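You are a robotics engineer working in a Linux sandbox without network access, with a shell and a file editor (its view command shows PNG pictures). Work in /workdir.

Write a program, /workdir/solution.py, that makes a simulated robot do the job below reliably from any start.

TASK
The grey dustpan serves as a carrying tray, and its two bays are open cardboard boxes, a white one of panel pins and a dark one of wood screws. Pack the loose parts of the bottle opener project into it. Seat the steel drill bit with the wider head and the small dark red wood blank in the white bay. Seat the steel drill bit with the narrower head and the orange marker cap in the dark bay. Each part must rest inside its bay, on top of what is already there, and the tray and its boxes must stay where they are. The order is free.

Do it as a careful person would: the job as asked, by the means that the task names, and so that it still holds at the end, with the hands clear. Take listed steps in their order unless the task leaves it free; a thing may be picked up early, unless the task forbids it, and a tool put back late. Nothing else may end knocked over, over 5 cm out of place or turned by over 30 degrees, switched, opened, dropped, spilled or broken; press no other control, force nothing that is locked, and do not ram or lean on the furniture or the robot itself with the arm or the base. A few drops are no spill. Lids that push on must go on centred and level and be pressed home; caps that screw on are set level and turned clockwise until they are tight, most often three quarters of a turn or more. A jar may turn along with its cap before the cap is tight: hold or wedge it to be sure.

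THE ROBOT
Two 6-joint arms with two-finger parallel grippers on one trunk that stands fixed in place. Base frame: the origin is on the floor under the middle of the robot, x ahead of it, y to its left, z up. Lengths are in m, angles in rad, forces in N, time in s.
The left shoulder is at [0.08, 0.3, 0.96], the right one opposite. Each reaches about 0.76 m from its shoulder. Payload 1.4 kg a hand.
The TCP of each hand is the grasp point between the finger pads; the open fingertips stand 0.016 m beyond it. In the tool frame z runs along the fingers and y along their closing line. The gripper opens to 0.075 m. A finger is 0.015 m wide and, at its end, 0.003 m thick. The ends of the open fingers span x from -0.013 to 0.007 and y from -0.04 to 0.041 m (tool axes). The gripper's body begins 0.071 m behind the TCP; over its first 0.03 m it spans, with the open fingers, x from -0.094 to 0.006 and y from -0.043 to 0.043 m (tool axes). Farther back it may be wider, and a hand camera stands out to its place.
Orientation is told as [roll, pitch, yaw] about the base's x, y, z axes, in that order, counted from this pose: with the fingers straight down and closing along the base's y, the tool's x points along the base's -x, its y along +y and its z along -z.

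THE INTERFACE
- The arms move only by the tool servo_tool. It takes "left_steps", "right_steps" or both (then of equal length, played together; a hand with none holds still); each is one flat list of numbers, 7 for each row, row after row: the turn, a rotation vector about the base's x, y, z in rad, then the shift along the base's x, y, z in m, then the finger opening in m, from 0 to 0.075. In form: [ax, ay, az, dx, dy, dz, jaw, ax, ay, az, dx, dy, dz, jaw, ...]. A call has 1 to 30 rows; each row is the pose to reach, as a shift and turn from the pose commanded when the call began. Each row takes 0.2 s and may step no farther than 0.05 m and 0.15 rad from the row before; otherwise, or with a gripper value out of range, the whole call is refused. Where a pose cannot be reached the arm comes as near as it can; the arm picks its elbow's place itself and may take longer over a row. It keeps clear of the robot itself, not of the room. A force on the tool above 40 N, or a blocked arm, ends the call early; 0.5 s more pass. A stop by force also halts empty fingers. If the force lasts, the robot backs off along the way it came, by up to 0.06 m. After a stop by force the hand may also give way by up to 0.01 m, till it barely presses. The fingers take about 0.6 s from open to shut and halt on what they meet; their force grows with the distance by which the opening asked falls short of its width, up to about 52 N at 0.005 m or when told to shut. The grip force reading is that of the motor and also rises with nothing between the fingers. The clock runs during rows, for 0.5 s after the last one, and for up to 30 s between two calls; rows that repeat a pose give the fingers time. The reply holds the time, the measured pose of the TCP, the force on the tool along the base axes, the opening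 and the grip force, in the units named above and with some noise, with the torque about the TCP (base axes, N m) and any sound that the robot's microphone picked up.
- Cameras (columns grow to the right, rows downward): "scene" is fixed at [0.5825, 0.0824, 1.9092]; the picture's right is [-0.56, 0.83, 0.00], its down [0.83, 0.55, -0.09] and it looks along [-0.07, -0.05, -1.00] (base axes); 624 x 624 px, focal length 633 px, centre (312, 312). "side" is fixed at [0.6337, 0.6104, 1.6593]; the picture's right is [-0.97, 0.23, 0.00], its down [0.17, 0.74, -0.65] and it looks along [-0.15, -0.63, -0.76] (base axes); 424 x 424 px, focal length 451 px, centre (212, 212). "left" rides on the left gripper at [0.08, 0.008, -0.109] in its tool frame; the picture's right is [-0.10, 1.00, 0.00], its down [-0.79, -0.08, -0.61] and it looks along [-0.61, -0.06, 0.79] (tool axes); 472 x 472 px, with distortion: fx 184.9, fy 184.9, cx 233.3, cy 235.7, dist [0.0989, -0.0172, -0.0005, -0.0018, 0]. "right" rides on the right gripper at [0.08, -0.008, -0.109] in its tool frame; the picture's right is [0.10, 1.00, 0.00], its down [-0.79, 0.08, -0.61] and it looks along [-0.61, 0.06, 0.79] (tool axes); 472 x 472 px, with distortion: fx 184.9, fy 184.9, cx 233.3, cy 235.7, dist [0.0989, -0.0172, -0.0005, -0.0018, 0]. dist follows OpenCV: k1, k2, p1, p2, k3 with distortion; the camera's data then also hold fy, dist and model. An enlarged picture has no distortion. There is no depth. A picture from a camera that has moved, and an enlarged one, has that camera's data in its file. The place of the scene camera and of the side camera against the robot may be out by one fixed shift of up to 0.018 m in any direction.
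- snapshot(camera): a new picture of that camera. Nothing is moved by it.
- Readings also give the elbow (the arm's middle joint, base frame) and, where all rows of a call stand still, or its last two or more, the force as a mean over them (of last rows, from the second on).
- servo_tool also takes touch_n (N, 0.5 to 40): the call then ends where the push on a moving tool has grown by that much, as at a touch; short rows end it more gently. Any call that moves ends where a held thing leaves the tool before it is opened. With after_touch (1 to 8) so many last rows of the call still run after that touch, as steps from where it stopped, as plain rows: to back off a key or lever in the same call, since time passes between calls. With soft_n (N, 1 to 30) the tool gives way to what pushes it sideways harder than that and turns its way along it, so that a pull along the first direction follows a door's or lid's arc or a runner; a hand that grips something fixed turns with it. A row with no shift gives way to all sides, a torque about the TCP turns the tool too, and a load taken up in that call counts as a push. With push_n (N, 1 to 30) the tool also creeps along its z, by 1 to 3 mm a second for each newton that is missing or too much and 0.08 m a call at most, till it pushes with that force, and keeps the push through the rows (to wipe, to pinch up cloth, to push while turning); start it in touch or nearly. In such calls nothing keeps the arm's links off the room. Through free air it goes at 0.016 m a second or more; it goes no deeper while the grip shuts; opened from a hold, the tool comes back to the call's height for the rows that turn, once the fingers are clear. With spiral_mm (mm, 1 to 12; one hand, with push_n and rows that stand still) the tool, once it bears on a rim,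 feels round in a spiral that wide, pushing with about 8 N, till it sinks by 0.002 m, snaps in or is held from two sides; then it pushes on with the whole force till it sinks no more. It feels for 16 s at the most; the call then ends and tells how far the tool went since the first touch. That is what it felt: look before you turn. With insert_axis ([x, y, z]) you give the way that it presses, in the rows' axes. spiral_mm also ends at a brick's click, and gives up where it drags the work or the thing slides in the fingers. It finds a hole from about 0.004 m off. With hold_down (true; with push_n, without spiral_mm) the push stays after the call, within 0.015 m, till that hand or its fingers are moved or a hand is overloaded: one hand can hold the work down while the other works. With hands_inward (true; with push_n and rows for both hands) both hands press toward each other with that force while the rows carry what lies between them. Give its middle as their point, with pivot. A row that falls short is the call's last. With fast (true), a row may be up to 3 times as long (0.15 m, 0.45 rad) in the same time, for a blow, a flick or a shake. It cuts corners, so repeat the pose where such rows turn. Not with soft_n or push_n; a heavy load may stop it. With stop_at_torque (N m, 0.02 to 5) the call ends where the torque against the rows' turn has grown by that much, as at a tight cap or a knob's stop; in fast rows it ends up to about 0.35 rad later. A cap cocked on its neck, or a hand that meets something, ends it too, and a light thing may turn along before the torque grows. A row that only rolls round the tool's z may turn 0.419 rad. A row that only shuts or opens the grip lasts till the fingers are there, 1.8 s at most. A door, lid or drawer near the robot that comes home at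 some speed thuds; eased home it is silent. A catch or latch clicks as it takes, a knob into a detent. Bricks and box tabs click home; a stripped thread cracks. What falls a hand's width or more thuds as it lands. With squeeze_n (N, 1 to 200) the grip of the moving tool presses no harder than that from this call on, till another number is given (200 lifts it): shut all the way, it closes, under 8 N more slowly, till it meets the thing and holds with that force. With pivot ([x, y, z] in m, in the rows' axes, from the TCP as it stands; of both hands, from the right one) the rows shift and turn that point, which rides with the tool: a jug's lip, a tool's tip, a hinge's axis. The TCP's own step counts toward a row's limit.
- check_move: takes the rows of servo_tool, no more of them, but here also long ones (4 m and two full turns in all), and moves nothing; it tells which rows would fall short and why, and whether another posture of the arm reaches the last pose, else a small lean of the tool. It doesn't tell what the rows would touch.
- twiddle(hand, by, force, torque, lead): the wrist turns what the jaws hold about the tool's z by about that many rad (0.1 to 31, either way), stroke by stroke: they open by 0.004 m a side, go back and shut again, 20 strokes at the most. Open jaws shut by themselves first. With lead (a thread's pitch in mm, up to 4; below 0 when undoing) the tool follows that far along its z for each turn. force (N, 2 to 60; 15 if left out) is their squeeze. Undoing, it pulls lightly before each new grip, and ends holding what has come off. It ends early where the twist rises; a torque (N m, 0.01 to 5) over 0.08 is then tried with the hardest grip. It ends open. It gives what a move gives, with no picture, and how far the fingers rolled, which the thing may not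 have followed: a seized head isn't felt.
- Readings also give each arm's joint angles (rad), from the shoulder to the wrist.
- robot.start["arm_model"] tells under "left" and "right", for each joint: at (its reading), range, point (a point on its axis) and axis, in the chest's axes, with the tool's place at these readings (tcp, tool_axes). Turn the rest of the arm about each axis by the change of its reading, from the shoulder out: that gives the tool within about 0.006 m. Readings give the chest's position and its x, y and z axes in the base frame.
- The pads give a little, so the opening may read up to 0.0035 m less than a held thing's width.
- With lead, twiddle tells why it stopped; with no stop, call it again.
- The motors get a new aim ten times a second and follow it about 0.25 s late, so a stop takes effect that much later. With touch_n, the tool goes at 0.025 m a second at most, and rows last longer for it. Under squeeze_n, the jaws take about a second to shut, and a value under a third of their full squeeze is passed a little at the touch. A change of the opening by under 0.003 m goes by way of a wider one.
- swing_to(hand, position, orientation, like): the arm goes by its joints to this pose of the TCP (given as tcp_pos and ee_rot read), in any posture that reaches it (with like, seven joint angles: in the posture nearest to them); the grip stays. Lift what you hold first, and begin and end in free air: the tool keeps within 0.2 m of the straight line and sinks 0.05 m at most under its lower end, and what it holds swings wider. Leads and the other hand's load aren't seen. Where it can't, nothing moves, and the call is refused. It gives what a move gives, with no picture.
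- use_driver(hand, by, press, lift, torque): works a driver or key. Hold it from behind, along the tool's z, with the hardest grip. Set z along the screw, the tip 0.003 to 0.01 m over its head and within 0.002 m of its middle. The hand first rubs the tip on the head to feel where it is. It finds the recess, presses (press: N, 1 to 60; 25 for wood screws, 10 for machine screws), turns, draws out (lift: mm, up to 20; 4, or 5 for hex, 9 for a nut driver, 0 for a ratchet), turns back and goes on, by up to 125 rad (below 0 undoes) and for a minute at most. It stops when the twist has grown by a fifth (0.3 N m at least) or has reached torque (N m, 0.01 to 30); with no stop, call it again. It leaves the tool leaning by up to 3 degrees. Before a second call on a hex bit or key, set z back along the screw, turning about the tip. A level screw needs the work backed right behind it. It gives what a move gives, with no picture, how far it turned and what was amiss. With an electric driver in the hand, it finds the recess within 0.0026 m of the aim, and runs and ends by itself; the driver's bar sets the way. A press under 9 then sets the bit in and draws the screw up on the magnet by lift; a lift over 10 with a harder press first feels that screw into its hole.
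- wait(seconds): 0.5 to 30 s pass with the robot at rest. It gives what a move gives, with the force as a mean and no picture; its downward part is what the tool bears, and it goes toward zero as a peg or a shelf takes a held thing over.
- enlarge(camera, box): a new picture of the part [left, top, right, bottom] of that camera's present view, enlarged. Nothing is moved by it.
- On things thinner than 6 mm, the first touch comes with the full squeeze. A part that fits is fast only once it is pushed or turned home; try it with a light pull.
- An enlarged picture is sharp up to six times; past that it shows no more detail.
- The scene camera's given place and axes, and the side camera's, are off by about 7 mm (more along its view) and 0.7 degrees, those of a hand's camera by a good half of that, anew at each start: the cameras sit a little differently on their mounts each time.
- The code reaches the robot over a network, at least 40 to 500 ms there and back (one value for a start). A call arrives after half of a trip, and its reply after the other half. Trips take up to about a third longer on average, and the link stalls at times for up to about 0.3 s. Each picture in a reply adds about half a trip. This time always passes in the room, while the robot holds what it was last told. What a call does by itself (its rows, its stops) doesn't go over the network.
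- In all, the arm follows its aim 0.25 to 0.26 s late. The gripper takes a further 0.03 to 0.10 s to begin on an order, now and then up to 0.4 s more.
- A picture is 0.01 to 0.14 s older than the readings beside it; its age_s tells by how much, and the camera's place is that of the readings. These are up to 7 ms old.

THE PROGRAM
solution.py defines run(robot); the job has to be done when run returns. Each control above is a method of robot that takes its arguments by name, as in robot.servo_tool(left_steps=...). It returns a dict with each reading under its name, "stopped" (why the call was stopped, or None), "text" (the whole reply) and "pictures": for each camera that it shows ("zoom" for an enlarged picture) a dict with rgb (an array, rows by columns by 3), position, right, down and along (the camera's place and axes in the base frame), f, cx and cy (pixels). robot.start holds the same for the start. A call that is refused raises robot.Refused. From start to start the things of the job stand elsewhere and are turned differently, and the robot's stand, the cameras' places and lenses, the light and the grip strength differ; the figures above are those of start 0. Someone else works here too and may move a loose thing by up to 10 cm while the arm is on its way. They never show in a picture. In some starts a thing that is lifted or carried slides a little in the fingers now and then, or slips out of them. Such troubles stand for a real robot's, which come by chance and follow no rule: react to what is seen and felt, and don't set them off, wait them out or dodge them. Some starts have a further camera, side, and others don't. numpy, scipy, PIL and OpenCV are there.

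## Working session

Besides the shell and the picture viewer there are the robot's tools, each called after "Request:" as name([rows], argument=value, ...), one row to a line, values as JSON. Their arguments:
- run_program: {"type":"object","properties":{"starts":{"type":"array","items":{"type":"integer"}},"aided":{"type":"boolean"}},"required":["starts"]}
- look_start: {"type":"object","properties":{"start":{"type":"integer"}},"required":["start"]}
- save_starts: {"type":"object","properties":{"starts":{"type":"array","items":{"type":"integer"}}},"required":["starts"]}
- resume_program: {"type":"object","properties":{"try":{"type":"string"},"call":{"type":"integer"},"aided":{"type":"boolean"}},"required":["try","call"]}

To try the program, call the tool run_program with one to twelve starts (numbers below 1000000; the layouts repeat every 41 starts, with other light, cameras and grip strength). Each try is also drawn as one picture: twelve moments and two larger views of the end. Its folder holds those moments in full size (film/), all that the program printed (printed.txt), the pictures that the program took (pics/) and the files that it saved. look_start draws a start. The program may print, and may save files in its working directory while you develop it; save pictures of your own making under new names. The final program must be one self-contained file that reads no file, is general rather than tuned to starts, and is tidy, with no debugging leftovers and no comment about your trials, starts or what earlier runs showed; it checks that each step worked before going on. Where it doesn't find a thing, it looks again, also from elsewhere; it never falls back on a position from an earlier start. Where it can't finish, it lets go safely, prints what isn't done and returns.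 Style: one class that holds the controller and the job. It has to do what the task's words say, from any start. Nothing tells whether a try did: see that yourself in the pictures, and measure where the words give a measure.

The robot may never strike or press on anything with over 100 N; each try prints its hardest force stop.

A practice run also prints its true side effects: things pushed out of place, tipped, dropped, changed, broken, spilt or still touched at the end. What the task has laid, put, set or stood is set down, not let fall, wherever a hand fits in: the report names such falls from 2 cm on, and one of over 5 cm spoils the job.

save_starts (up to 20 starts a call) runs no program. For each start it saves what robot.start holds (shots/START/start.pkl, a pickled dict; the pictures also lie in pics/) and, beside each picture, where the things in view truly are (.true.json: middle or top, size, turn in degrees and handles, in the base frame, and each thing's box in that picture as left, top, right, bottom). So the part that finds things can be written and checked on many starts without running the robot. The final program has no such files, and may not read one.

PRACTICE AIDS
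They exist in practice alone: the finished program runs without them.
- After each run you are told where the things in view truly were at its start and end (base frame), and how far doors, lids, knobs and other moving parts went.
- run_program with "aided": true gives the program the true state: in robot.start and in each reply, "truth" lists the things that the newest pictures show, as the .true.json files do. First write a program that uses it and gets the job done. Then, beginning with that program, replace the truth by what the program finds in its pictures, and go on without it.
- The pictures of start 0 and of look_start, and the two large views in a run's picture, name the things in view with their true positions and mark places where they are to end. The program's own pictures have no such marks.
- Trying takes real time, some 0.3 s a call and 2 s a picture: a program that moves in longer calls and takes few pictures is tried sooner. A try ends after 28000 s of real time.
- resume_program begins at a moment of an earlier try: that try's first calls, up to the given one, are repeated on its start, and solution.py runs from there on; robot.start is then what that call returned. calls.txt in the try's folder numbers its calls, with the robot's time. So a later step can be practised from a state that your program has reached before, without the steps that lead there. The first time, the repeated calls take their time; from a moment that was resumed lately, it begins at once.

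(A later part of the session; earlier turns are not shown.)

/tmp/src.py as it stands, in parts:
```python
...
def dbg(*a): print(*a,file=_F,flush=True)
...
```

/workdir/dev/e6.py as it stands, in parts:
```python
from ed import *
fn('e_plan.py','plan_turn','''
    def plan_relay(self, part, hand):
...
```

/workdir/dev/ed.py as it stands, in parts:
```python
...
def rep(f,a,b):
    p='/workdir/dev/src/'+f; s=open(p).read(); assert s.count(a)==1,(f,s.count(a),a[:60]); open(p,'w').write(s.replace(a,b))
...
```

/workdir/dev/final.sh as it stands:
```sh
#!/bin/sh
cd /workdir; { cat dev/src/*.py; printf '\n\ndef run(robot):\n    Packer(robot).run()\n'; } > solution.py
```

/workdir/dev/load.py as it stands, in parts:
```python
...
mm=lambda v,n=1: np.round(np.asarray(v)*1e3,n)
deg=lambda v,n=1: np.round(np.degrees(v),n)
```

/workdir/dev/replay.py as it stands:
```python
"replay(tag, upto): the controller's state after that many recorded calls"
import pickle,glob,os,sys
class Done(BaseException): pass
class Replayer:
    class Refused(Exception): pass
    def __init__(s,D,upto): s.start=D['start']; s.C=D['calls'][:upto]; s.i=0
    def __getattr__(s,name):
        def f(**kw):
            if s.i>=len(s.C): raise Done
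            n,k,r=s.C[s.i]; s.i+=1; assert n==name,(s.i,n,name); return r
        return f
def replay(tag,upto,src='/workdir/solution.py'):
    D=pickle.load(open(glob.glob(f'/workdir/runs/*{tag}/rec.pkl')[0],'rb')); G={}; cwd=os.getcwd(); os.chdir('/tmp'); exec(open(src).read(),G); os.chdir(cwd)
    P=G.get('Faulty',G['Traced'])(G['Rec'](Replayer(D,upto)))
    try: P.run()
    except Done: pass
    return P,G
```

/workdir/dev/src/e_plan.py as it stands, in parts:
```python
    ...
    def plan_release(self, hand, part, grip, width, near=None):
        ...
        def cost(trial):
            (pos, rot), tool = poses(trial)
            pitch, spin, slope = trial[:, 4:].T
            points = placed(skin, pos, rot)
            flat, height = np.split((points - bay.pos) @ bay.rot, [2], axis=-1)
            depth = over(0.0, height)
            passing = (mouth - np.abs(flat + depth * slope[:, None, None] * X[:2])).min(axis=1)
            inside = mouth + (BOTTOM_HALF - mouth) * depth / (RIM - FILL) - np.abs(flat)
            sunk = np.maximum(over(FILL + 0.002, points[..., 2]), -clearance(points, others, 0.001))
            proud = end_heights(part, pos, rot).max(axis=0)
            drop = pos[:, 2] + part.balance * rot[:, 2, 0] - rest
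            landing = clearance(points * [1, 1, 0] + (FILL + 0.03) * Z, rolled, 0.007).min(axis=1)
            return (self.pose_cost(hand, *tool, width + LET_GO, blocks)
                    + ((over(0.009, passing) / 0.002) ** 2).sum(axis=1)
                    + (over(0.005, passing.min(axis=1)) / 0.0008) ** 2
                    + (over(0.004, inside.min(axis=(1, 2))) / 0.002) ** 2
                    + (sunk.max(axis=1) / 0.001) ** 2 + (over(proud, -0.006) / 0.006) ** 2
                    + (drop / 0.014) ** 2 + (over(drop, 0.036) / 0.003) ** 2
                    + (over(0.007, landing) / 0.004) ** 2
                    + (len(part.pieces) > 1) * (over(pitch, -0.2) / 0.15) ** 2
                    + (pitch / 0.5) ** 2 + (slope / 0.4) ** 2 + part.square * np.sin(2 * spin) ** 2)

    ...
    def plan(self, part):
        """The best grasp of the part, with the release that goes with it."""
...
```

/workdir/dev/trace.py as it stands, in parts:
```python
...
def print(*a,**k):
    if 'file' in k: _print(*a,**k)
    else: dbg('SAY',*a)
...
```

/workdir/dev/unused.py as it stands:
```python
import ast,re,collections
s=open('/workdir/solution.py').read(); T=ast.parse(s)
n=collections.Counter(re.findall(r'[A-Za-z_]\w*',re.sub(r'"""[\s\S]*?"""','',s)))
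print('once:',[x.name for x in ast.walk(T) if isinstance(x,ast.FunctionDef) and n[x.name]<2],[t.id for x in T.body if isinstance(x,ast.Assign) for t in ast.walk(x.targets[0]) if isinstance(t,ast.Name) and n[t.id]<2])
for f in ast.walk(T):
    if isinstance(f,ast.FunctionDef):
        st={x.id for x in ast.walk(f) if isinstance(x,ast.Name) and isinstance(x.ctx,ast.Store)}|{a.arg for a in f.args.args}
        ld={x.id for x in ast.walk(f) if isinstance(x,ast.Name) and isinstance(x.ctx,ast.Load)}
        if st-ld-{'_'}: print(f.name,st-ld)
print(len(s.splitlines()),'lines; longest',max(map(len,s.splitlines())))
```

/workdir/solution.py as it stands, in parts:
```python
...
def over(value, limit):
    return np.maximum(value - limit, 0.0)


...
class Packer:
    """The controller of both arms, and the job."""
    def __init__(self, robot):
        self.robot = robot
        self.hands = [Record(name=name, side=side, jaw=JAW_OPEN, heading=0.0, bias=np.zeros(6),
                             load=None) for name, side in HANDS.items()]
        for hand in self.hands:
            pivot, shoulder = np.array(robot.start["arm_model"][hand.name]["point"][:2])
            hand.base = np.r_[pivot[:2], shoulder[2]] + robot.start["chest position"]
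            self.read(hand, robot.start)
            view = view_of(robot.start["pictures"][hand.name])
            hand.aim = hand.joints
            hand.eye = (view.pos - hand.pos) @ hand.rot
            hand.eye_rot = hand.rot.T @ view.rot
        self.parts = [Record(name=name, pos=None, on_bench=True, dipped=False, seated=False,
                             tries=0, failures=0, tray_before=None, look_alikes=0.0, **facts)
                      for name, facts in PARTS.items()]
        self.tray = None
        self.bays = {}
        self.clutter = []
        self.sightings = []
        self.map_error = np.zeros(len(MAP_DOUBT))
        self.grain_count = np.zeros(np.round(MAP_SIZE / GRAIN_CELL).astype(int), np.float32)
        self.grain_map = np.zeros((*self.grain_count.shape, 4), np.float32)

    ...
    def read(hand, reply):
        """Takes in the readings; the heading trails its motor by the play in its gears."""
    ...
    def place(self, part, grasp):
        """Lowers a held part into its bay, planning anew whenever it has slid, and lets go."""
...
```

```bash
cd /workdir/dev; python - <<'E'
from ed import *
rep('e_plan.py','rolled, 0.007)','rolled, 0.004)')
rep('e_plan.py','(over(0.007, landing) / 0.004) ** 2','(over(0.004, landing) / 0.002) ** 2')
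E
cat > t73.py <<'E'
import load,re,os
from load import *
from replay import replay
for tag in sys.argv[1:]:
    f=f'/tmp/woodplan_{tag}.pkl'
    if not os.path.exists(f):
        n=[int(m[1]) for m in re.finditer(r'#(\d+) PLAN wood',open(f'/workdir/runs/{tag}/dbg.txt').read())][-1]
        P,G=replay(tag,n,f'/workdir/runs/{tag}/solution.py'); g=G['Packer'].plan(P,P.parts[1])
        for p in P.parts: p.tray_before=None
        pickle.dump(({k:v for k,v in vars(P).items() if k not in('robot','grain_map','grain_count')},g),open(f,'wb')); del P,G
    S,old=pickle.load(open(f,'rb')); Q=Packer.__new__(Packer); vars(Q).update(S); bit,part=Q.parts[:2]; bay=Q.bays['white']
    h=((bit.pos+.0275*bit.rot[:,0]-bay.pos)@bay.rot)[0]; out=[tag[4:],'head']
    for g in (old,Q.plan(part)): out+=['| w%d %.0f %.0f'%(g.width*1e3,g.cost,g.release.cost),mm(g.release.place[:3]*[np.sign(h),1,1],0).astype(int),deg(g.release.place[4:6],0).astype(int)]
    print(*out,flush=True)
E
(python t73.py 030_start38 031_start335 031_start325 031_start328 031_start331 030_start29 030_start31 2>&1 | grep head > /tmp/a.txt) & python t73.py 028_start26 031_start311 031_start329 031_start330 031_start323 031_start308 030_start30 030_start34 2>&1 | grep head; wait; cat /tmp/a.txt
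```

```text
start26 head | w56 21 16 [ 5 -8 -6] [-14   6] | w56 26 21 [-10  -8   0] [1 4]
start311 head | w56 14 10 [-10  -5  -1] [ 3 11] | w56 14 10 [-11  -5  -1] [ 3 12]
start329 head | w56 19 15 [-10  -3   1] [ -2 -37] | w56 21 17 [-10  -5   1] [ -3 -19]
start330 head | w21 7 5 [-13  -9 -14] [  2 -15] | w21 6 6 [-16  -6 -13] [ 26 -16]
start323 head | w21 11 10 [-11  -2   0] [  6 -15] | w21 11 9 [-12  -7  -1] [ -2 -30]
start308 head | w56 14 9 [-11  -6  -1] [-2 -8] | w56 14 8 [-12  -6  -1] [-2 -8]
start30 head | w21 10 8 [-12  -8  -5] [ 2 22] | w21 10 8 [-13  -8  -5] [ 3 22]
start34 head | w56 22 18 [ 5  0 -2] [  6 -14] | w56 23 19 [-11   2   4] [ -6 -13]
start38 head | w56 22 17 [ 9  0 -2] [ 7 -8] | w56 19 14 [-11   6   1] [ -2 -12]
start335 head | w56 18 14 [-10   8   2] [ 3 17] | w56 21 17 [-11   2   1] [ 3 14]
start325 head | w56 19 15 [-10  -1   2] [ -2 -22] | w21 20 18 [-12   0   3] [-8 18]
start328 head | w21 12 11 [-11  -6   0] [11 43] | w21 11 9 [-11  -6  -3] [11 43]
start331 head | w21 8 4 [-13   3 -14] [ 2 -5] | w21 7 3 [-13  -3 -14] [4 4]
start29 head | w21 13 11 [-10  -7  -1] [-19 -47] | w21 13 11 [-11  -7  -1] [-16 -44]
start31 head | w56 15 10 [-11  -6  -2] [-2 -4] | w56 14 9 [-11   0  -2] [3 3]
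```

```bash
cd /workdir; dev/final.sh; cd dev; python unused.py; cd ..; grep -n "open(\|pickle\|truth\|dbg" solution.py; diff dev/solution_034.py solution.py | grep -c '^[<>]'; md5sum solution.py
```

```text
once: ['__init__'] []
1738 lines; longest 100
12
b2d2fe764ba0cb2701976ac57c4a975b  solution.py
```

Request:
run_program(starts=[1051,1018,1022,1025,1026,1027,1032,1037,1013,1020,1030,1034], aided=false)

```text
start 1051: the program ran to its end; ended at 360 s after 216 calls; force stops 0; side effects: none; picture: runs/035_start1051/film.png
truly, at the start (base frame, m): 35 mm Forstner bit middle [0.488, 0.158, 0.912], turned -90.0 degrees; box of panel pins middle [0.52, 0.0, 0.93], turned -90.0 degrees; red hardwood blank middle [0.672, 0.183, 0.91], turned 119.0 degrees; 20 mm Forstner bit middle [0.533, -0.231, 0.908], turned -90.0 degrees; box of wood screws middle [0.52, -0.113, 0.93], turned -90.0 degrees; orange marker cap middle [0.421, -0.256, 0.906], turned 0.0 degrees; black marker cap middle [0.482, -0.424, 0.907], turned -167.0 degrees; wax tin middle [0.532, 0.4, 0.916], turned -90.0 degrees; wax tin lid middle [0.532, 0.4, 0.931], turned -90.0 degrees; black marker middle [0.496, -0.482, 0.906], turned -167.0 degrees; top tool unit drawer middle [0.609, -0.36, 0.779], slid to 0.0 (shut 0.0, open 0.475); dustpan middle [0.482, -0.051, 0.932], turned 0.0 degrees; cotton rag middle [0.545, 0.608, 0.901], its own corners [[0.432, 0.697, 0.901], [0.454, 0.501, 0.901], [0.651, 0.522, 0.901], [0.629, 0.718, 0.901]], 100% lying open; second tool unit drawer middle [0.609, -0.36, 0.635], slid to 0.0 (shut 0.0, open 0.475); left finish cupboard door middle [0.411, 0.459, 0.511], turned to 0.0 degrees (shut 0.0, open 108.0); right finish cupboard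 door middle [0.411, 0.121, 0.511], turned to 0.0 degrees (shut 0.0, open 108.0)
truly, at the end (base frame, m): 35 mm Forstner bit middle [0.534, -0.009, 0.919], turned -155.0 degrees; box of panel pins middle [0.521, -0.001, 0.93], turned -90.0 degrees; red hardwood blank middle [0.515, -0.019, 0.927], turned 63.0 degrees; 20 mm Forstner bit middle [0.521, -0.106, 0.914], turned 151.0 degrees; box of wood screws middle [0.52, -0.113, 0.93], turned -90.0 degrees; orange marker cap middle [0.545, -0.102, 0.913], turned 180.0 degrees; black marker cap middle [0.482, -0.424, 0.907], turned -167.0 degrees; wax tin lid middle [0.532, 0.4, 0.931], turned -90.0 degrees; black marker middle [0.496, -0.482, 0.906], turned -167.0 degrees; wax tin middle [0.532, 0.4, 0.916], turned -90.0 degrees; cotton rag middle [0.545, 0.608, 0.901], its own corners [[0.432, 0.697, 0.901], [0.454, 0.501, 0.901], [0.651, 0.522, 0.901], [0.629, 0.718, 0.901]], 100% lying open; top tool unit drawer middle [0.609, -0.36, 0.779], slid to 0.0 (shut 0.0, open 0.475); dustpan middle [0.482, -0.051, 0.932], turned 0.0 degrees
truly, parts that move: top tool unit drawer slides from 0 (shut) to 475 (open) mm: 0 at the start, 0 to 0 on the way, 0 at the end; second tool unit drawer slides from 0 (shut) to 475 (open) mm: 0 at the start, 0 to 0 on the way, 0 at the end; left finish cupboard door turns from 0 (shut) to 108 (open) degrees: 0 at the start, 0 to 0 on the way, 0 at the end; right finish cupboard door turns from 0 (shut) to 108 (open) degrees: 0 at the start, 0 to 0 on the way, 0 at the end
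The wide drill bit is seated in the white bay.
The wood blank is seated in the white bay.
The narrow drill bit is seated in the dark bay.
The marker cap is seated in the dark bay.

start 1018: the program ran to its end; ended at 439 s after 258 calls; force stops 0; side effects: none; picture: runs/035_start1018/film.png
truly, at the start (base frame, m): 35 mm Forstner bit middle [0.638, 0.158, 0.912], turned -90.0 degrees; box of panel pins middle [0.67, 0.0, 0.93], turned -90.0 degrees; red hardwood blank middle [0.678, 0.277, 0.91], turned -120.0 degrees; 20 mm Forstner bit middle [0.683, -0.231, 0.908], turned -90.0 degrees; box of wood screws middle [0.67, -0.113, 0.93], turned -90.0 degrees; orange marker cap middle [0.571, -0.256, 0.906], turned 0.0 degrees; black marker cap middle [0.632, -0.424, 0.907], turned -167.0 degrees; wax tin middle [0.682, 0.4, 0.916], turned -90.0 degrees; wax tin lid middle [0.682, 0.4, 0.931], turned -90.0 degrees; black marker middle [0.646, -0.482, 0.906], turned -167.0 degrees; dustpan middle [0.632, -0.051, 0.932], turned 0.0 degrees; top tool unit drawer middle [0.759, -0.36, 0.779], slid to 0.0 (shut 0.0, open 0.475); cotton rag middle [0.695, 0.608, 0.901], its own corners [[0.582, 0.697, 0.901], [0.604, 0.501, 0.901], [0.801, 0.522, 0.901], [0.779, 0.718, 0.901]], 100% lying open; left finish cupboard door middle [0.561, 0.459, 0.511], turned to 0.0 degrees (shut 0.0, open 108.0); second tool unit drawer middle [0.759, -0.36, 0.635], slid to 0.0 (shut 0.0, open 0.475); right finish cupboard door middle [0.561, 0.121, 0.511], turned to 0.0 degrees (shut 0.0, open 108.0)
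truly, at the end (base frame, m): 35 mm Forstner bit middle [0.653, -0.003, 0.919], turned -179.0 degrees; box of panel pins middle [0.67, 0.0, 0.93], turned -89.0 degrees; red hardwood blank middle [0.688, 0.01, 0.918], turned -86.0 degrees; 20 mm Forstner bit middle [0.693, -0.11, 0.915], turned 2.0 degrees; box of wood screws middle [0.67, -0.113, 0.93], turned -90.0 degrees; orange marker cap middle [0.646, -0.113, 0.913], turned 2.0 degrees; black marker cap middle [0.632, -0.424, 0.907], turned -167.0 degrees; black marker middle [0.646, -0.482, 0.906], turned -167.0 degrees; wax tin lid middle [0.682, 0.4, 0.931], turned -90.0 degrees; wax tin middle [0.682, 0.4, 0.916], turned -90.0 degrees
truly, parts that move: top tool unit drawer slides from 0 (shut) to 475 (open) mm: 0 at the start, 0 to 0 on the way, 0 at the end; left finish cupboard door turns from 0 (shut) to 108 (open) degrees: 0 at the start, 0 to 0 on the way, 0 at the end; second tool unit drawer slides from 0 (shut) to 475 (open) mm: 0 at the start, 0 to 0 on the way, 0 at the end; right finish cupboard door turns from 0 (shut) to 108 (open) degrees: 0 at the start, 0 to 0 on the way, 0 at the end
The wide drill bit is seated in the white bay.
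The wood blank is seated in the white bay.
The narrow drill bit is seated in the dark bay.
The marker cap is seated in the dark bay.

start 1022: the program ran to its end; ended at 464 s after 282 calls; force stops 0; side effects: none; picture: runs/035_start1022/film.png
truly, at the start (base frame, m): 35 mm Forstner bit middle [0.638, 0.158, 0.912], turned -90.0 degrees; box of panel pins middle [0.67, 0.0, 0.93], turned -90.0 degrees; red hardwood blank middle [0.782, 0.188, 0.91], turned -140.0 degrees; 20 mm Forstner bit middle [0.683, -0.231, 0.908], turned -90.0 degrees; box of wood screws middle [0.67, -0.113, 0.93], turned -90.0 degrees; orange marker cap middle [0.571, -0.256, 0.906], turned 0.0 degrees; black marker cap middle [0.632, -0.424, 0.907], turned -167.0 degrees; wax tin middle [0.682, 0.4, 0.916], turned -90.0 degrees; wax tin lid middle [0.682, 0.4, 0.931], turned -90.0 degrees; black marker middle [0.646, -0.482, 0.906], turned -167.0 degrees; dustpan middle [0.632, -0.051, 0.932], turned 0.0 degrees; top tool unit drawer middle [0.759, -0.36, 0.779], slid to 0.0 (shut 0.0, open 0.475); cotton rag middle [0.695, 0.608, 0.901], its own corners [[0.582, 0.697, 0.901], [0.604, 0.501, 0.901], [0.801, 0.522, 0.901], [0.779, 0.718, 0.901]], 100% lying open; left finish cupboard door middle [0.561, 0.459, 0.511], turned to 0.0 degrees (shut 0.0, open 108.0); second tool unit drawer middle [0.759, -0.36, 0.635], slid to 0.0 (shut 0.0, open 0.475); right finish cupboard door middle [0.561, 0.121, 0.511], turned to 0.0 degrees (shut 0.0, open 108.0)
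truly, at the end (base frame, m): 35 mm Forstner bit middle [0.656, 0.004, 0.919], turned -173.0 degrees; box of panel pins middle [0.669, 0.0, 0.93], turned -89.0 degrees; red hardwood blank middle [0.679, 0.021, 0.918], turned -83.0 degrees; 20 mm Forstner bit middle [0.694, -0.112, 0.915], turned -2.0 degrees; box of wood screws middle [0.67, -0.114, 0.93], turned -89.0 degrees; orange marker cap middle [0.677, -0.112, 0.914], turned 3.0 degrees; black marker cap middle [0.632, -0.424, 0.907], turned -167.0 degrees; black marker middle [0.646, -0.482, 0.906], turned -167.0 degrees; wax tin lid middle [0.682, 0.4, 0.931], turned -90.0 degrees; wax tin middle [0.682, 0.4, 0.916], turned -90.0 degrees
truly, parts that move: top tool unit drawer slides from 0 (shut) to 475 (open) mm: 0 at the start, 0 to 0 on the way, 0 at the end; left finish cupboard door turns from 0 (shut) to 108 (open) degrees: 0 at the start, 0 to 0 on the way, 0 at the end; second tool unit drawer slides from 0 (shut) to 475 (open) mm: 0 at the start, 0 to 0 on the way, 0 at the end; right finish cupboard door turns from 0 (shut) to 108 (open) degrees: 0 at the start, 0 to 0 on the way, 0 at the end
The wide drill bit is seated in the white bay.
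The wood blank is seated in the white bay.
The narrow drill bit is seated in the dark bay.
The marker cap is seated in the dark bay.

start 1025: the program ran to its end; ended at 276 s after 200 calls; force stops 0; side effects: none; picture: runs/035_start1025/film.png
truly, at the start (base frame, m): 35 mm Forstner bit middle [0.638, 0.208, 0.912], turned -90.0 degrees; box of panel pins middle [0.67, 0.05, 0.93], turned -90.0 degrees; red hardwood blank middle [0.674, 0.327, 0.91], turned 24.0 degrees; 20 mm Forstner bit middle [0.683, -0.181, 0.908], turned -90.0 degrees; box of wood screws middle [0.67, -0.063, 0.93], turned -90.0 degrees; orange marker cap middle [0.571, -0.206, 0.906], turned 0.0 degrees; black marker cap middle [0.632, -0.374, 0.907], turned -167.0 degrees; black marker middle [0.646, -0.432, 0.906], turned -167.0 degrees; wax tin middle [0.682, 0.45, 0.916], turned -90.0 degrees; wax tin lid middle [0.682, 0.45, 0.931], turned -90.0 degrees; top tool unit drawer middle [0.759, -0.31, 0.779], slid to 0.0 (shut 0.0, open 0.475); dustpan middle [0.632, -0.001, 0.932], turned 0.0 degrees; right finish cupboard door middle [0.561, 0.171, 0.511], turned to 0.0 degrees (shut 0.0, open 108.0); second tool unit drawer middle [0.759, -0.31, 0.635], slid to 0.0 (shut 0.0, open 0.475)
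truly, at the end (base frame, m): 35 mm Forstner bit middle [0.689, 0.044, 0.919], turned -142.0 degrees; box of panel pins middle [0.671, 0.05, 0.93], turned -90.0 degrees; red hardwood blank middle [0.682, 0.03, 0.929], turned -100.0 degrees; 20 mm Forstner bit middle [0.693, -0.059, 0.915], turned -6.0 degrees; box of wood screws middle [0.67, -0.062, 0.93], turned -90.0 degrees; orange marker cap middle [0.676, -0.057, 0.914], turned 4.0 degrees; black marker cap middle [0.632, -0.374, 0.907], turned -167.0 degrees; black marker middle [0.646, -0.432, 0.906], turned -167.0 degrees; wax tin lid middle [0.682, 0.45, 0.931], turned -90.0 degrees; wax tin middle [0.682, 0.45, 0.916], turned -90.0 degrees
truly, parts that move: top tool unit drawer slides from 0 (shut) to 475 (open) mm: 0 at the start, 0 to 0 on the way, 0 at the end; right finish cupboard door turns from 0 (shut) to 108 (open) degrees: 0 at the start, 0 to 0 on the way, 0 at the end; second tool unit drawer slides from 0 (shut) to 475 (open) mm: 0 at the start, 0 to 0 on the way, 0 at the end
The wide drill bit is seated in the white bay.
The wood blank is seated in the white bay.
The narrow drill bit is seated in the dark bay.
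The marker cap is seated in the dark bay.

start 1026: the program ran to its end; ended at 419 s after 256 calls; force stops 0; side effects: none; picture: runs/035_start1026/film.png
truly, at the start (base frame, m): 35 mm Forstner bit middle [0.588, 0.108, 0.912], turned -90.0 degrees; box of panel pins middle [0.62, -0.05, 0.93], turned -90.0 degrees; red hardwood blank middle [0.597, 0.193, 0.91], turned 71.0 degrees; 20 mm Forstner bit middle [0.633, -0.281, 0.908], turned -90.0 degrees; box of wood screws middle [0.62, -0.163, 0.93], turned -90.0 degrees; orange marker cap middle [0.521, -0.306, 0.906], turned 0.0 degrees; wax tin middle [0.632, 0.35, 0.916], turned -90.0 degrees; wax tin lid middle [0.632, 0.35, 0.931], turned -90.0 degrees; black marker cap middle [0.582, -0.474, 0.907], turned -167.0 degrees; dustpan middle [0.582, -0.101, 0.932], turned 0.0 degrees; black marker middle [0.596, -0.532, 0.906], turned -167.0 degrees; top tool unit drawer middle [0.709, -0.41, 0.779], slid to 0.0 (shut 0.0, open 0.475); cotton rag middle [0.645, 0.558, 0.901], its own corners [[0.532, 0.647, 0.901], [0.554, 0.451, 0.901], [0.751, 0.472, 0.901], [0.729, 0.668, 0.901]], 100% lying open; left finish cupboard door middle [0.511, 0.409, 0.511], turned to 0.0 degrees (shut 0.0, open 108.0); second tool unit drawer middle [0.709, -0.41, 0.635], slid to 0.0 (shut 0.0, open 0.475); battery charger middle [0.842, -0.32, 0.92], turned -90.0 degrees
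truly, at the end (base frame, m): 35 mm Forstner bit middle [0.629, -0.041, 0.919], turned 29.0 degrees; box of panel pins middle [0.62, -0.048, 0.93], turned -90.0 degrees; red hardwood blank middle [0.637, -0.026, 0.93], turned 90.0 degrees; 20 mm Forstner bit middle [0.626, -0.157, 0.914], turned 155.0 degrees; box of wood screws middle [0.62, -0.163, 0.93], turned -90.0 degrees; orange marker cap middle [0.641, -0.161, 0.913], turned -8.0 degrees; black marker cap middle [0.582, -0.474, 0.907], turned -167.0 degrees; wax tin lid middle [0.632, 0.35, 0.931], turned -90.0 degrees; wax tin middle [0.632, 0.35, 0.916], turned -90.0 degrees; black marker middle [0.596, -0.532, 0.906], turned -167.0 degrees; cotton rag middle [0.645, 0.558, 0.901], its own corners [[0.532, 0.647, 0.901], [0.554, 0.451, 0.901], [0.751, 0.472, 0.901], [0.729, 0.668, 0.901]], 100% lying open; dustpan middle [0.582, -0.101, 0.932], turned 0.0 degrees
truly, parts that move: top tool unit drawer slides from 0 (shut) to 475 (open) mm: 0 at the start, 0 to 0 on the way, 0 at the end; left finish cupboard door turns from 0 (shut) to 108 (open) degrees: 0 at the start, 0 to 0 on the way, 0 at the end; second tool unit drawer slides from 0 (shut) to 475 (open) mm: 0 at the start, 0 to 0 on the way, 0 at the end; right finish cupboard door turns from 0 (shut) to 108 (open) degrees: 0 at the start, 0 to 0 on the way, 0 at the end
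The wide drill bit is seated in the white bay.
The wood blank is seated in the white bay.
The narrow drill bit is seated in the dark bay.
The marker cap is seated in the dark bay.

start 1027: the program ran to its end; ended at 322 s after 201 calls; force stops 0; side effects: none; picture: runs/035_start1027/film.png
truly, at the start (base frame, m): 35 mm Forstner bit middle [0.538, 0.208, 0.912], turned -90.0 degrees; box of panel pins middle [0.57, 0.05, 0.93], turned -90.0 degrees; red hardwood blank middle [0.507, 0.314, 0.91], turned 59.0 degrees; 20 mm Forstner bit middle [0.583, -0.181, 0.908], turned -90.0 degrees; box of wood screws middle [0.57, -0.063, 0.93], turned -90.0 degrees; orange marker cap middle [0.471, -0.206, 0.906], turned 0.0 degrees; black marker cap middle [0.532, -0.374, 0.907], turned -167.0 degrees; black marker middle [0.546, -0.432, 0.906], turned -167.0 degrees; wax tin middle [0.582, 0.45, 0.916], turned -90.0 degrees; wax tin lid middle [0.582, 0.45, 0.931], turned -90.0 degrees; top tool unit drawer middle [0.659, -0.31, 0.779], slid to 0.0 (shut 0.0, open 0.475); dustpan middle [0.532, -0.001, 0.932], turned 0.0 degrees; right finish cupboard door middle [0.461, 0.171, 0.511], turned to 0.0 degrees (shut 0.0, open 108.0); second tool unit drawer middle [0.659, -0.31, 0.635], slid to 0.0 (shut 0.0, open 0.475)
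truly, at the end (base frame, m): 35 mm Forstner bit middle [0.569, 0.058, 0.919], turned 159.0 degrees; box of panel pins middle [0.571, 0.05, 0.93], turned -90.0 degrees; red hardwood blank middle [0.588, 0.064, 0.922], turned -94.0 degrees; 20 mm Forstner bit middle [0.569, -0.07, 0.915], turned -159.0 degrees; box of wood screws middle [0.57, -0.063, 0.93], turned -90.0 degrees; orange marker cap middle [0.591, -0.072, 0.913], turned -168.0 degrees; black marker cap middle [0.532, -0.374, 0.907], turned -167.0 degrees; black marker middle [0.546, -0.432, 0.906], turned -167.0 degrees; wax tin lid middle [0.582, 0.45, 0.931], turned -90.0 degrees; wax tin middle [0.582, 0.45, 0.916], turned -90.0 degrees; cotton rag middle [0.595, 0.658, 0.901], its own corners [[0.482, 0.747, 0.901], [0.504, 0.551, 0.901], [0.701, 0.572, 0.901], [0.679, 0.768, 0.901]], 100% lying open; top tool unit drawer middle [0.659, -0.31, 0.779], slid to 0.0 (shut 0.0, open 0.475)
truly, parts that move: top tool unit drawer slides from 0 (shut) to 475 (open) mm: 0 at the start, 0 to 0 on the way, 0 at the end; right finish cupboard door turns from 0 (shut) to 108 (open) degrees: 0 at the start, 0 to 0 on the way, 0 at the end; second tool unit drawer slides from 0 (shut) to 475 (open) mm: 0 at the start, 0 to 0 on the way, 0 at the end
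The wide drill bit is seated in the white bay.
The wood blank is seated in the white bay.
The narrow drill bit is seated in the dark bay.
The marker cap is seated in the dark bay.

start 1032: the program ran to its end; ended at 416 s after 241 calls; force stops 0; side effects: none; picture: runs/035_start1032/film.png
truly, at the start (base frame, m): 35 mm Forstner bit middle [0.638, 0.108, 0.912], turned -90.0 degrees; box of panel pins middle [0.67, -0.05, 0.93], turned -90.0 degrees; red hardwood blank middle [0.555, 0.103, 0.91], turned -64.0 degrees; 20 mm Forstner bit middle [0.683, -0.281, 0.908], turned -90.0 degrees; box of wood screws middle [0.67, -0.163, 0.93], turned -90.0 degrees; orange marker cap middle [0.571, -0.306, 0.906], turned 0.0 degrees; wax tin middle [0.682, 0.35, 0.916], turned -90.0 degrees; black marker cap middle [0.632, -0.474, 0.907], turned -167.0 degrees; wax tin lid middle [0.682, 0.35, 0.931], turned -90.0 degrees; dustpan middle [0.632, -0.101, 0.932], turned 0.0 degrees; black marker middle [0.646, -0.532, 0.906], turned -167.0 degrees; top tool unit drawer middle [0.759, -0.41, 0.779], slid to 0.0 (shut 0.0, open 0.475); cotton rag middle [0.695, 0.558, 0.901], its own corners [[0.582, 0.647, 0.901], [0.604, 0.451, 0.901], [0.801, 0.472, 0.901], [0.779, 0.668, 0.901]], 100% lying open; left finish cupboard door middle [0.561, 0.409, 0.511], turned to 0.0 degrees (shut 0.0, open 108.0)
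truly, at the end (base frame, m): 35 mm Forstner bit middle [0.668, -0.05, 0.919], turned 46.0 degrees; box of panel pins middle [0.669, -0.05, 0.93], turned -89.0 degrees; red hardwood blank middle [0.652, -0.04, 0.924], turned -89.0 degrees; 20 mm Forstner bit middle [0.691, -0.158, 0.915], turned 0.0 degrees; box of wood screws middle [0.67, -0.163, 0.93], turned -90.0 degrees; orange marker cap middle [0.656, -0.159, 0.913], turned 178.0 degrees; black marker cap middle [0.632, -0.474, 0.907], turned -167.0 degrees; wax tin lid middle [0.682, 0.35, 0.931], turned -90.0 degrees; black marker middle [0.646, -0.532, 0.906], turned -167.0 degrees; wax tin middle [0.682, 0.35, 0.916], turned -90.0 degrees
truly, parts that move: top tool unit drawer slides from 0 (shut) to 475 (open) mm: 0 at the start, 0 to 0 on the way, 0 at the end; left finish cupboard door turns from 0 (shut) to 108 (open) degrees: 0 at the start, 0 to 0 on the way, 0 at the end; second tool unit drawer slides from 0 (shut) to 475 (open) mm: 0 at the start, 0 to 0 on the way, 0 at the end; right finish cupboard door turns from 0 (shut) to 108 (open) degrees: 0 at the start, 0 to 0 on the way, 0 at the end
The wide drill bit is seated in the white bay.
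The wood blank is seated in the white bay.
The narrow drill bit is seated in the dark bay.
The marker cap is seated in the dark bay.

start 1037: the program ran to its end; ended at 392 s after 259 calls; force stops 0; side effects: none; picture: runs/035_start1037/film.png
truly, at the start (base frame, m): 35 mm Forstner bit middle [0.588, 0.108, 0.912], turned -90.0 degrees; box of panel pins middle [0.62, -0.05, 0.93], turned -90.0 degrees; red hardwood blank middle [0.726, 0.238, 0.91], turned 179.0 degrees; 20 mm Forstner bit middle [0.633, -0.281, 0.908], turned -90.0 degrees; box of wood screws middle [0.62, -0.163, 0.93], turned -90.0 degrees; orange marker cap middle [0.521, -0.306, 0.906], turned 0.0 degrees; wax tin middle [0.632, 0.35, 0.916], turned -90.0 degrees; wax tin lid middle [0.632, 0.35, 0.931], turned -90.0 degrees; black marker cap middle [0.582, -0.474, 0.907], turned -167.0 degrees; dustpan middle [0.582, -0.101, 0.932], turned 0.0 degrees; black marker middle [0.596, -0.532, 0.906], turned -167.0 degrees; top tool unit drawer middle [0.709, -0.41, 0.779], slid to 0.0 (shut 0.0, open 0.475); cotton rag middle [0.645, 0.558, 0.901], its own corners [[0.532, 0.647, 0.901], [0.554, 0.451, 0.901], [0.751, 0.472, 0.901], [0.729, 0.668, 0.901]], 100% lying open; left finish cupboard door middle [0.511, 0.409, 0.511], turned to 0.0 degrees (shut 0.0, open 108.0); second tool unit drawer middle [0.709, -0.41, 0.635], slid to 0.0 (shut 0.0, open 0.475); battery charger middle [0.842, -0.32, 0.92], turned -90.0 degrees
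truly, at the end (base frame, m): 35 mm Forstner bit middle [0.631, -0.045, 0.919], turned 156.0 degrees; box of panel pins middle [0.62, -0.05, 0.93], turned -90.0 degrees; red hardwood blank middle [0.638, -0.031, 0.932], turned 90.0 degrees; 20 mm Forstner bit middle [0.611, -0.156, 0.914], turned 164.0 degrees; box of wood screws middle [0.62, -0.163, 0.93], turned -90.0 degrees; orange marker cap middle [0.646, -0.162, 0.914], turned -180.0 degrees; black marker cap middle [0.582, -0.474, 0.907], turned -167.0 degrees; wax tin lid middle [0.632, 0.35, 0.931], turned -90.0 degrees; wax tin middle [0.632, 0.35, 0.916], turned -90.0 degrees; black marker middle [0.596, -0.532, 0.906], turned -167.0 degrees; cotton rag middle [0.645, 0.558, 0.901], its own corners [[0.532, 0.647, 0.901], [0.554, 0.451, 0.901], [0.751, 0.472, 0.901], [0.729, 0.668, 0.901]], 100% lying open; dustpan middle [0.582, -0.101, 0.932], turned 0.0 degrees
truly, parts that move: top tool unit drawer slides from 0 (shut) to 475 (open) mm: 0 at the start, 0 to 0 on the way, 0 at the end; left finish cupboard door turns from 0 (shut) to 108 (open) degrees: 0 at the start, 0 to 0 on the way, 0 at the end; second tool unit drawer slides from 0 (shut) to 475 (open) mm: 0 at the start, 0 to 0 on the way, 0 at the end; right finish cupboard door turns from 0 (shut) to 108 (open) degrees: 0 at the start, 0 to 0 on the way, 0 at the end
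The wide drill bit is seated in the white bay.
The wood blank is seated in the white bay.
The narrow drill bit is seated in the dark bay.
The marker cap is seated in the dark bay.

start 1013: the program ran to its end; ended at 343 s after 246 calls; force stops 0; side effects: none; picture: runs/035_start1013/film.png
truly, at the start (base frame, m): 35 mm Forstner bit middle [0.638, 0.208, 0.912], turned -90.0 degrees; box of panel pins middle [0.67, 0.05, 0.93], turned -90.0 degrees; red hardwood blank middle [0.782, 0.335, 0.91], turned 50.0 degrees; 20 mm Forstner bit middle [0.683, -0.181, 0.908], turned -90.0 degrees; box of wood screws middle [0.67, -0.063, 0.93], turned -90.0 degrees; orange marker cap middle [0.571, -0.206, 0.906], turned 0.0 degrees; black marker cap middle [0.632, -0.374, 0.907], turned -167.0 degrees; black marker middle [0.646, -0.432, 0.906], turned -167.0 degrees; wax tin middle [0.682, 0.45, 0.916], turned -90.0 degrees; wax tin lid middle [0.682, 0.45, 0.931], turned -90.0 degrees; top tool unit drawer middle [0.759, -0.31, 0.779], slid to 0.0 (shut 0.0, open 0.475); dustpan middle [0.632, -0.001, 0.932], turned 0.0 degrees; right finish cupboard door middle [0.561, 0.171, 0.511], turned to 0.0 degrees (shut 0.0, open 108.0); second tool unit drawer middle [0.759, -0.31, 0.635], slid to 0.0 (shut 0.0, open 0.475)
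truly, at the end (base frame, m): 35 mm Forstner bit middle [0.688, 0.043, 0.919], turned -22.0 degrees; box of panel pins middle [0.672, 0.05, 0.93], turned -89.0 degrees; red hardwood blank middle [0.659, 0.031, 0.918], turned -75.0 degrees; 20 mm Forstner bit middle [0.693, -0.059, 0.915], turned -2.0 degrees; box of wood screws middle [0.67, -0.063, 0.93], turned -90.0 degrees; orange marker cap middle [0.657, -0.054, 0.913], turned -178.0 degrees; black marker cap middle [0.632, -0.374, 0.907], turned -167.0 degrees; black marker middle [0.646, -0.432, 0.906], turned -167.0 degrees; wax tin lid middle [0.682, 0.45, 0.931], turned -90.0 degrees; wax tin middle [0.682, 0.45, 0.916], turned -90.0 degrees
truly, parts that move: top tool unit drawer slides from 0 (shut) to 475 (open) mm: 0 at the start, 0 to 0 on the way, 0 at the end; right finish cupboard door turns from 0 (shut) to 108 (open) degrees: 0 at the start, 0 to 0 on the way, 0 at the end; second tool unit drawer slides from 0 (shut) to 475 (open) mm: 0 at the start, 0 to 0 on the way, 0 at the end
The wide drill bit is seated in the white bay.
The wood blank is seated in the white bay.
The narrow drill bit is seated in the dark bay.
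The marker cap is seated in the dark bay.

start 1020: the program ran to its end; ended at 278 s after 198 calls; force stops 0; side effects: none; picture: runs/035_start1020/film.png
truly, at the start (base frame, m): 35 mm Forstner bit middle [0.588, 0.158, 0.912], turned -90.0 degrees; box of panel pins middle [0.62, 0.0, 0.93], turned -90.0 degrees; red hardwood blank middle [0.694, 0.174, 0.91], turned -4.0 degrees; 20 mm Forstner bit middle [0.633, -0.231, 0.908], turned -90.0 degrees; box of wood screws middle [0.62, -0.113, 0.93], turned -90.0 degrees; orange marker cap middle [0.521, -0.256, 0.906], turned 0.0 degrees; black marker cap middle [0.582, -0.424, 0.907], turned -167.0 degrees; wax tin middle [0.632, 0.4, 0.916], turned -90.0 degrees; wax tin lid middle [0.632, 0.4, 0.931], turned -90.0 degrees; black marker middle [0.596, -0.482, 0.906], turned -167.0 degrees; dustpan middle [0.582, -0.051, 0.932], turned 0.0 degrees; top tool unit drawer middle [0.709, -0.36, 0.779], slid to 0.0 (shut 0.0, open 0.475); cotton rag middle [0.645, 0.608, 0.901], its own corners [[0.532, 0.697, 0.901], [0.554, 0.501, 0.901], [0.751, 0.522, 0.901], [0.729, 0.718, 0.901]], 100% lying open; second tool unit drawer middle [0.709, -0.36, 0.635], slid to 0.0 (shut 0.0, open 0.475); left finish cupboard door middle [0.511, 0.459, 0.511], turned to 0.0 degrees (shut 0.0, open 108.0); right finish cupboard door middle [0.511, 0.121, 0.511], turned to 0.0 degrees (shut 0.0, open 108.0)
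truly, at the end (base frame, m): 35 mm Forstner bit middle [0.638, -0.005, 0.919], turned -170.0 degrees; box of panel pins middle [0.624, 0.0, 0.93], turned -89.0 degrees; red hardwood blank middle [0.611, -0.017, 0.918], turned -87.0 degrees; 20 mm Forstner bit middle [0.64, -0.11, 0.915], turned 1.0 degrees; box of wood screws middle [0.62, -0.113, 0.93], turned -90.0 degrees; orange marker cap middle [0.623, -0.11, 0.914], turned 12.0 degrees; black marker cap middle [0.582, -0.424, 0.907], turned -167.0 degrees; black marker middle [0.596, -0.482, 0.906], turned -167.0 degrees; wax tin lid middle [0.632, 0.4, 0.931], turned -90.0 degrees; wax tin middle [0.632, 0.4, 0.916], turned -90.0 degrees; cotton rag middle [0.645, 0.608, 0.901], its own corners [[0.532, 0.697, 0.901], [0.554, 0.501, 0.901], [0.751, 0.522, 0.901], [0.729, 0.718, 0.901]], 100% lying open
truly, parts that move: top tool unit drawer slides from 0 (shut) to 475 (open) mm: 0 at the start, 0 to 0 on the way, 0 at the end; second tool unit drawer slides from 0 (shut) to 475 (open) mm: 0 at the start, 0 to 0 on the way, 0 at the end; left finish cupboard door turns from 0 (shut) to 108 (open) degrees: 0 at the start, 0 to 0 on the way, 0 at the end; right finish cupboard door turns from 0 (shut) to 108 (open) degrees: 0 at the start, 0 to 0 on the way, 0 at the end
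The wide drill bit is seated in the white bay.
The wood blank is seated in the white bay.
The narrow drill bit is seated in the dark bay.
The marker cap is seated in the dark bay.

start 1030: the program ran to its end; ended at 278 s after 209 calls; force stops 0; side effects: none; picture: runs/035_start1030/film.png
truly, at the start (base frame, m): 35 mm Forstner bit middle [0.588, 0.158, 0.912], turned -90.0 degrees; box of panel pins middle [0.62, 0.0, 0.93], turned -90.0 degrees; red hardwood blank middle [0.648, 0.305, 0.91], turned -131.0 degrees; 20 mm Forstner bit middle [0.633, -0.231, 0.908], turned -90.0 degrees; box of wood screws middle [0.62, -0.113, 0.93], turned -90.0 degrees; orange marker cap middle [0.521, -0.256, 0.906], turned 0.0 degrees; black marker cap middle [0.582, -0.424, 0.907], turned -167.0 degrees; wax tin middle [0.632, 0.4, 0.916], turned -90.0 degrees; wax tin lid middle [0.632, 0.4, 0.931], turned -90.0 degrees; black marker middle [0.596, -0.482, 0.906], turned -167.0 degrees; dustpan middle [0.582, -0.051, 0.932], turned 0.0 degrees; top tool unit drawer middle [0.709, -0.36, 0.779], slid to 0.0 (shut 0.0, open 0.475); cotton rag middle [0.645, 0.608, 0.901], its own corners [[0.532, 0.697, 0.901], [0.554, 0.501, 0.901], [0.751, 0.522, 0.901], [0.729, 0.718, 0.901]], 100% lying open; second tool unit drawer middle [0.709, -0.36, 0.635], slid to 0.0 (shut 0.0, open 0.475); left finish cupboard door middle [0.511, 0.459, 0.511], turned to 0.0 degrees (shut 0.0, open 108.0); right finish cupboard door middle [0.511, 0.121, 0.511], turned to 0.0 degrees (shut 0.0, open 108.0)
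truly, at the end (base frame, m): 35 mm Forstner bit middle [0.637, -0.002, 0.919], turned -5.0 degrees; box of panel pins middle [0.621, 0.0, 0.93], turned -89.0 degrees; red hardwood blank middle [0.611, -0.014, 0.918], turned 94.0 degrees; 20 mm Forstner bit middle [0.619, -0.121, 0.914], turned -162.0 degrees; box of wood screws middle [0.62, -0.113, 0.93], turned -90.0 degrees; orange marker cap middle [0.631, -0.11, 0.914], turned 11.0 degrees; black marker cap middle [0.582, -0.424, 0.907], turned -167.0 degrees; black marker middle [0.596, -0.482, 0.906], turned -167.0 degrees; wax tin lid middle [0.632, 0.4, 0.931], turned -90.0 degrees; wax tin middle [0.632, 0.4, 0.916], turned -90.0 degrees; cotton rag middle [0.645, 0.608, 0.901], its own corners [[0.532, 0.697, 0.901], [0.554, 0.501, 0.901], [0.751, 0.522, 0.901], [0.729, 0.718, 0.901]], 100% lying open
truly, parts that move: top tool unit drawer slides from 0 (shut) to 475 (open) mm: 0 at the start, 0 to 0 on the way, 0 at the end; second tool unit drawer slides from 0 (shut) to 475 (open) mm: 0 at the start, 0 to 0 on the way, 0 at the end; left finish cupboard door turns from 0 (shut) to 108 (open) degrees: 0 at the start, 0 to 0 on the way, 0 at the end; right finish cupboard door turns from 0 (shut) to 108 (open) degrees: 0 at the start, 0 to 0 on the way, 0 at the end
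The wide drill bit is seated in the white bay.
The wood blank is seated in the white bay.
The narrow drill bit is seated in the dark bay.
The marker cap is seated in the dark bay.

start 1034: the program ran to its end; ended at 338 s after 236 calls; force stops 0; side effects: none; picture: runs/035_start1034/film.png
truly, at the start (base frame, m): 35 mm Forstner bit middle [0.538, 0.208, 0.912], turned -90.0 degrees; box of panel pins middle [0.57, 0.05, 0.93], turned -90.0 degrees; red hardwood blank middle [0.651, 0.212, 0.91], turned 118.0 degrees; 20 mm Forstner bit middle [0.583, -0.181, 0.908], turned -90.0 degrees; box of wood screws middle [0.57, -0.063, 0.93], turned -90.0 degrees; orange marker cap middle [0.471, -0.206, 0.906], turned 0.0 degrees; black marker cap middle [0.532, -0.374, 0.907], turned -167.0 degrees; black marker middle [0.546, -0.432, 0.906], turned -167.0 degrees; wax tin middle [0.582, 0.45, 0.916], turned -90.0 degrees; wax tin lid middle [0.582, 0.45, 0.931], turned -90.0 degrees; top tool unit drawer middle [0.659, -0.31, 0.779], slid to 0.0 (shut 0.0, open 0.475); dustpan middle [0.532, -0.001, 0.932], turned 0.0 degrees; right finish cupboard door middle [0.461, 0.171, 0.511], turned to 0.0 degrees (shut 0.0, open 108.0); second tool unit drawer middle [0.659, -0.31, 0.635], slid to 0.0 (shut 0.0, open 0.475)
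truly, at the end (base frame, m): 35 mm Forstner bit middle [0.576, 0.04, 0.919], turned -150.0 degrees; box of panel pins middle [0.568, 0.05, 0.93], turned -89.0 degrees; red hardwood blank middle [0.575, 0.031, 0.932], turned 84.0 degrees; 20 mm Forstner bit middle [0.566, -0.068, 0.915], turned -160.0 degrees; box of wood screws middle [0.57, -0.063, 0.93], turned -90.0 degrees; orange marker cap middle [0.579, -0.053, 0.914], turned 7.0 degrees; black marker cap middle [0.532, -0.374, 0.907], turned -167.0 degrees; black marker middle [0.546, -0.432, 0.906], turned -167.0 degrees; wax tin lid middle [0.582, 0.45, 0.931], turned -90.0 degrees; wax tin middle [0.582, 0.45, 0.916], turned -90.0 degrees; cotton rag middle [0.595, 0.658, 0.901], its own corners [[0.482, 0.747, 0.901], [0.504, 0.551, 0.901], [0.701, 0.572, 0.901], [0.679, 0.768, 0.901]], 100% lying open; top tool unit drawer middle [0.659, -0.31, 0.779], slid to 0.0 (shut 0.0, open 0.475)
truly, parts that move: top tool unit drawer slides from 0 (shut) to 475 (open) mm: 0 at the start, 0 to 0 on the way, 0 at the end; right finish cupboard door turns from 0 (shut) to 108 (open) degrees: 0 at the start, 0 to 0 on the way, 0 at the end; second tool unit drawer slides from 0 (shut) to 475 (open) mm: 0 at the start, 0 to 0 on the way, 0 at the end
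The wide drill bit is seated in the white bay.
The wood blank is seated in the white bay.
The narrow drill bit is seated in the dark bay.
The marker cap is seated in the dark bay.
```

```bash
cd /workdir && md5sum solution.py && wc -l solution.py && ls && ls -d */ | head -50 && grep -nE "open\(|pickle|np\.load|imread|imwrite|truth" solution.py | head
```

```text
b2d2fe764ba0cb2701976ac57c4a975b  solution.py
1738 solution.py
dev
pics
runs
shots
solution.py
start0
dev/
pics/
runs/
shots/
start0/
```

```bash
cd /workdir && find . -maxdepth 3 -path '*035*' | head -60
```

```text
./runs/035_start1026
./runs/035_start1026/film
./runs/035_start1026/calls.txt
./runs/035_start1026/solution.py
./runs/035_start1026/printed.txt
./runs/035_start1026/pics
./runs/035_start1026/film.png
./runs/035_start1025
./runs/035_start1025/film
./runs/035_start1025/calls.txt
./runs/035_start1025/solution.py
./runs/035_start1025/printed.txt
./runs/035_start1025/pics
./runs/035_start1025/film.png
./runs/035_start1051
./runs/035_start1051/film
./runs/035_start1051/calls.txt
./runs/035_start1051/solution.py
./runs/035_start1051/printed.txt
./runs/035_start1051/pics
./runs/035_start1051/film.png
./runs/035_start1034
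./runs/035_start1034/film
./runs/035_start1034/calls.txt
./runs/035_start1034/solution.py
./runs/035_start1034/printed.txt
./runs/035_start1034/pics
./runs/035_start1034/film.png
./runs/035_start1022
./runs/035_start1022/film
./runs/035_start1022/calls.txt
./runs/035_start1022/solution.py
./runs/035_start1022/printed.txt
./runs/035_start1022/pics
./runs/035_start1022/film.png
./runs/035_start1032
./runs/035_start1032/film
./runs/035_start1032/calls.txt
./runs/035_start1032/solution.py
./runs/035_start1032/printed.txt
./runs/035_start1032/pics
./runs/035_start1032/film.png
./runs/035_start1027
./runs/035_start1027/film
./runs/035_start1027/calls.txt
./runs/035_start1027/solution.py
./runs/035_start1027/printed.txt
./runs/035_start1027/pics
./runs/035_start1027/film.png
./runs/035_start1030
./runs/035_start1030/film
./runs/035_start1030/calls.txt
./runs/035_start1030/solution.py
./runs/035_start1030/printed.txt
./runs/035_start1030/pics
./runs/035_start1030/film.png
./runs/035_start1018
./runs/035_start1018/film
./runs/035_start1018/calls.txt
./runs/035_start1018/solution.py
```

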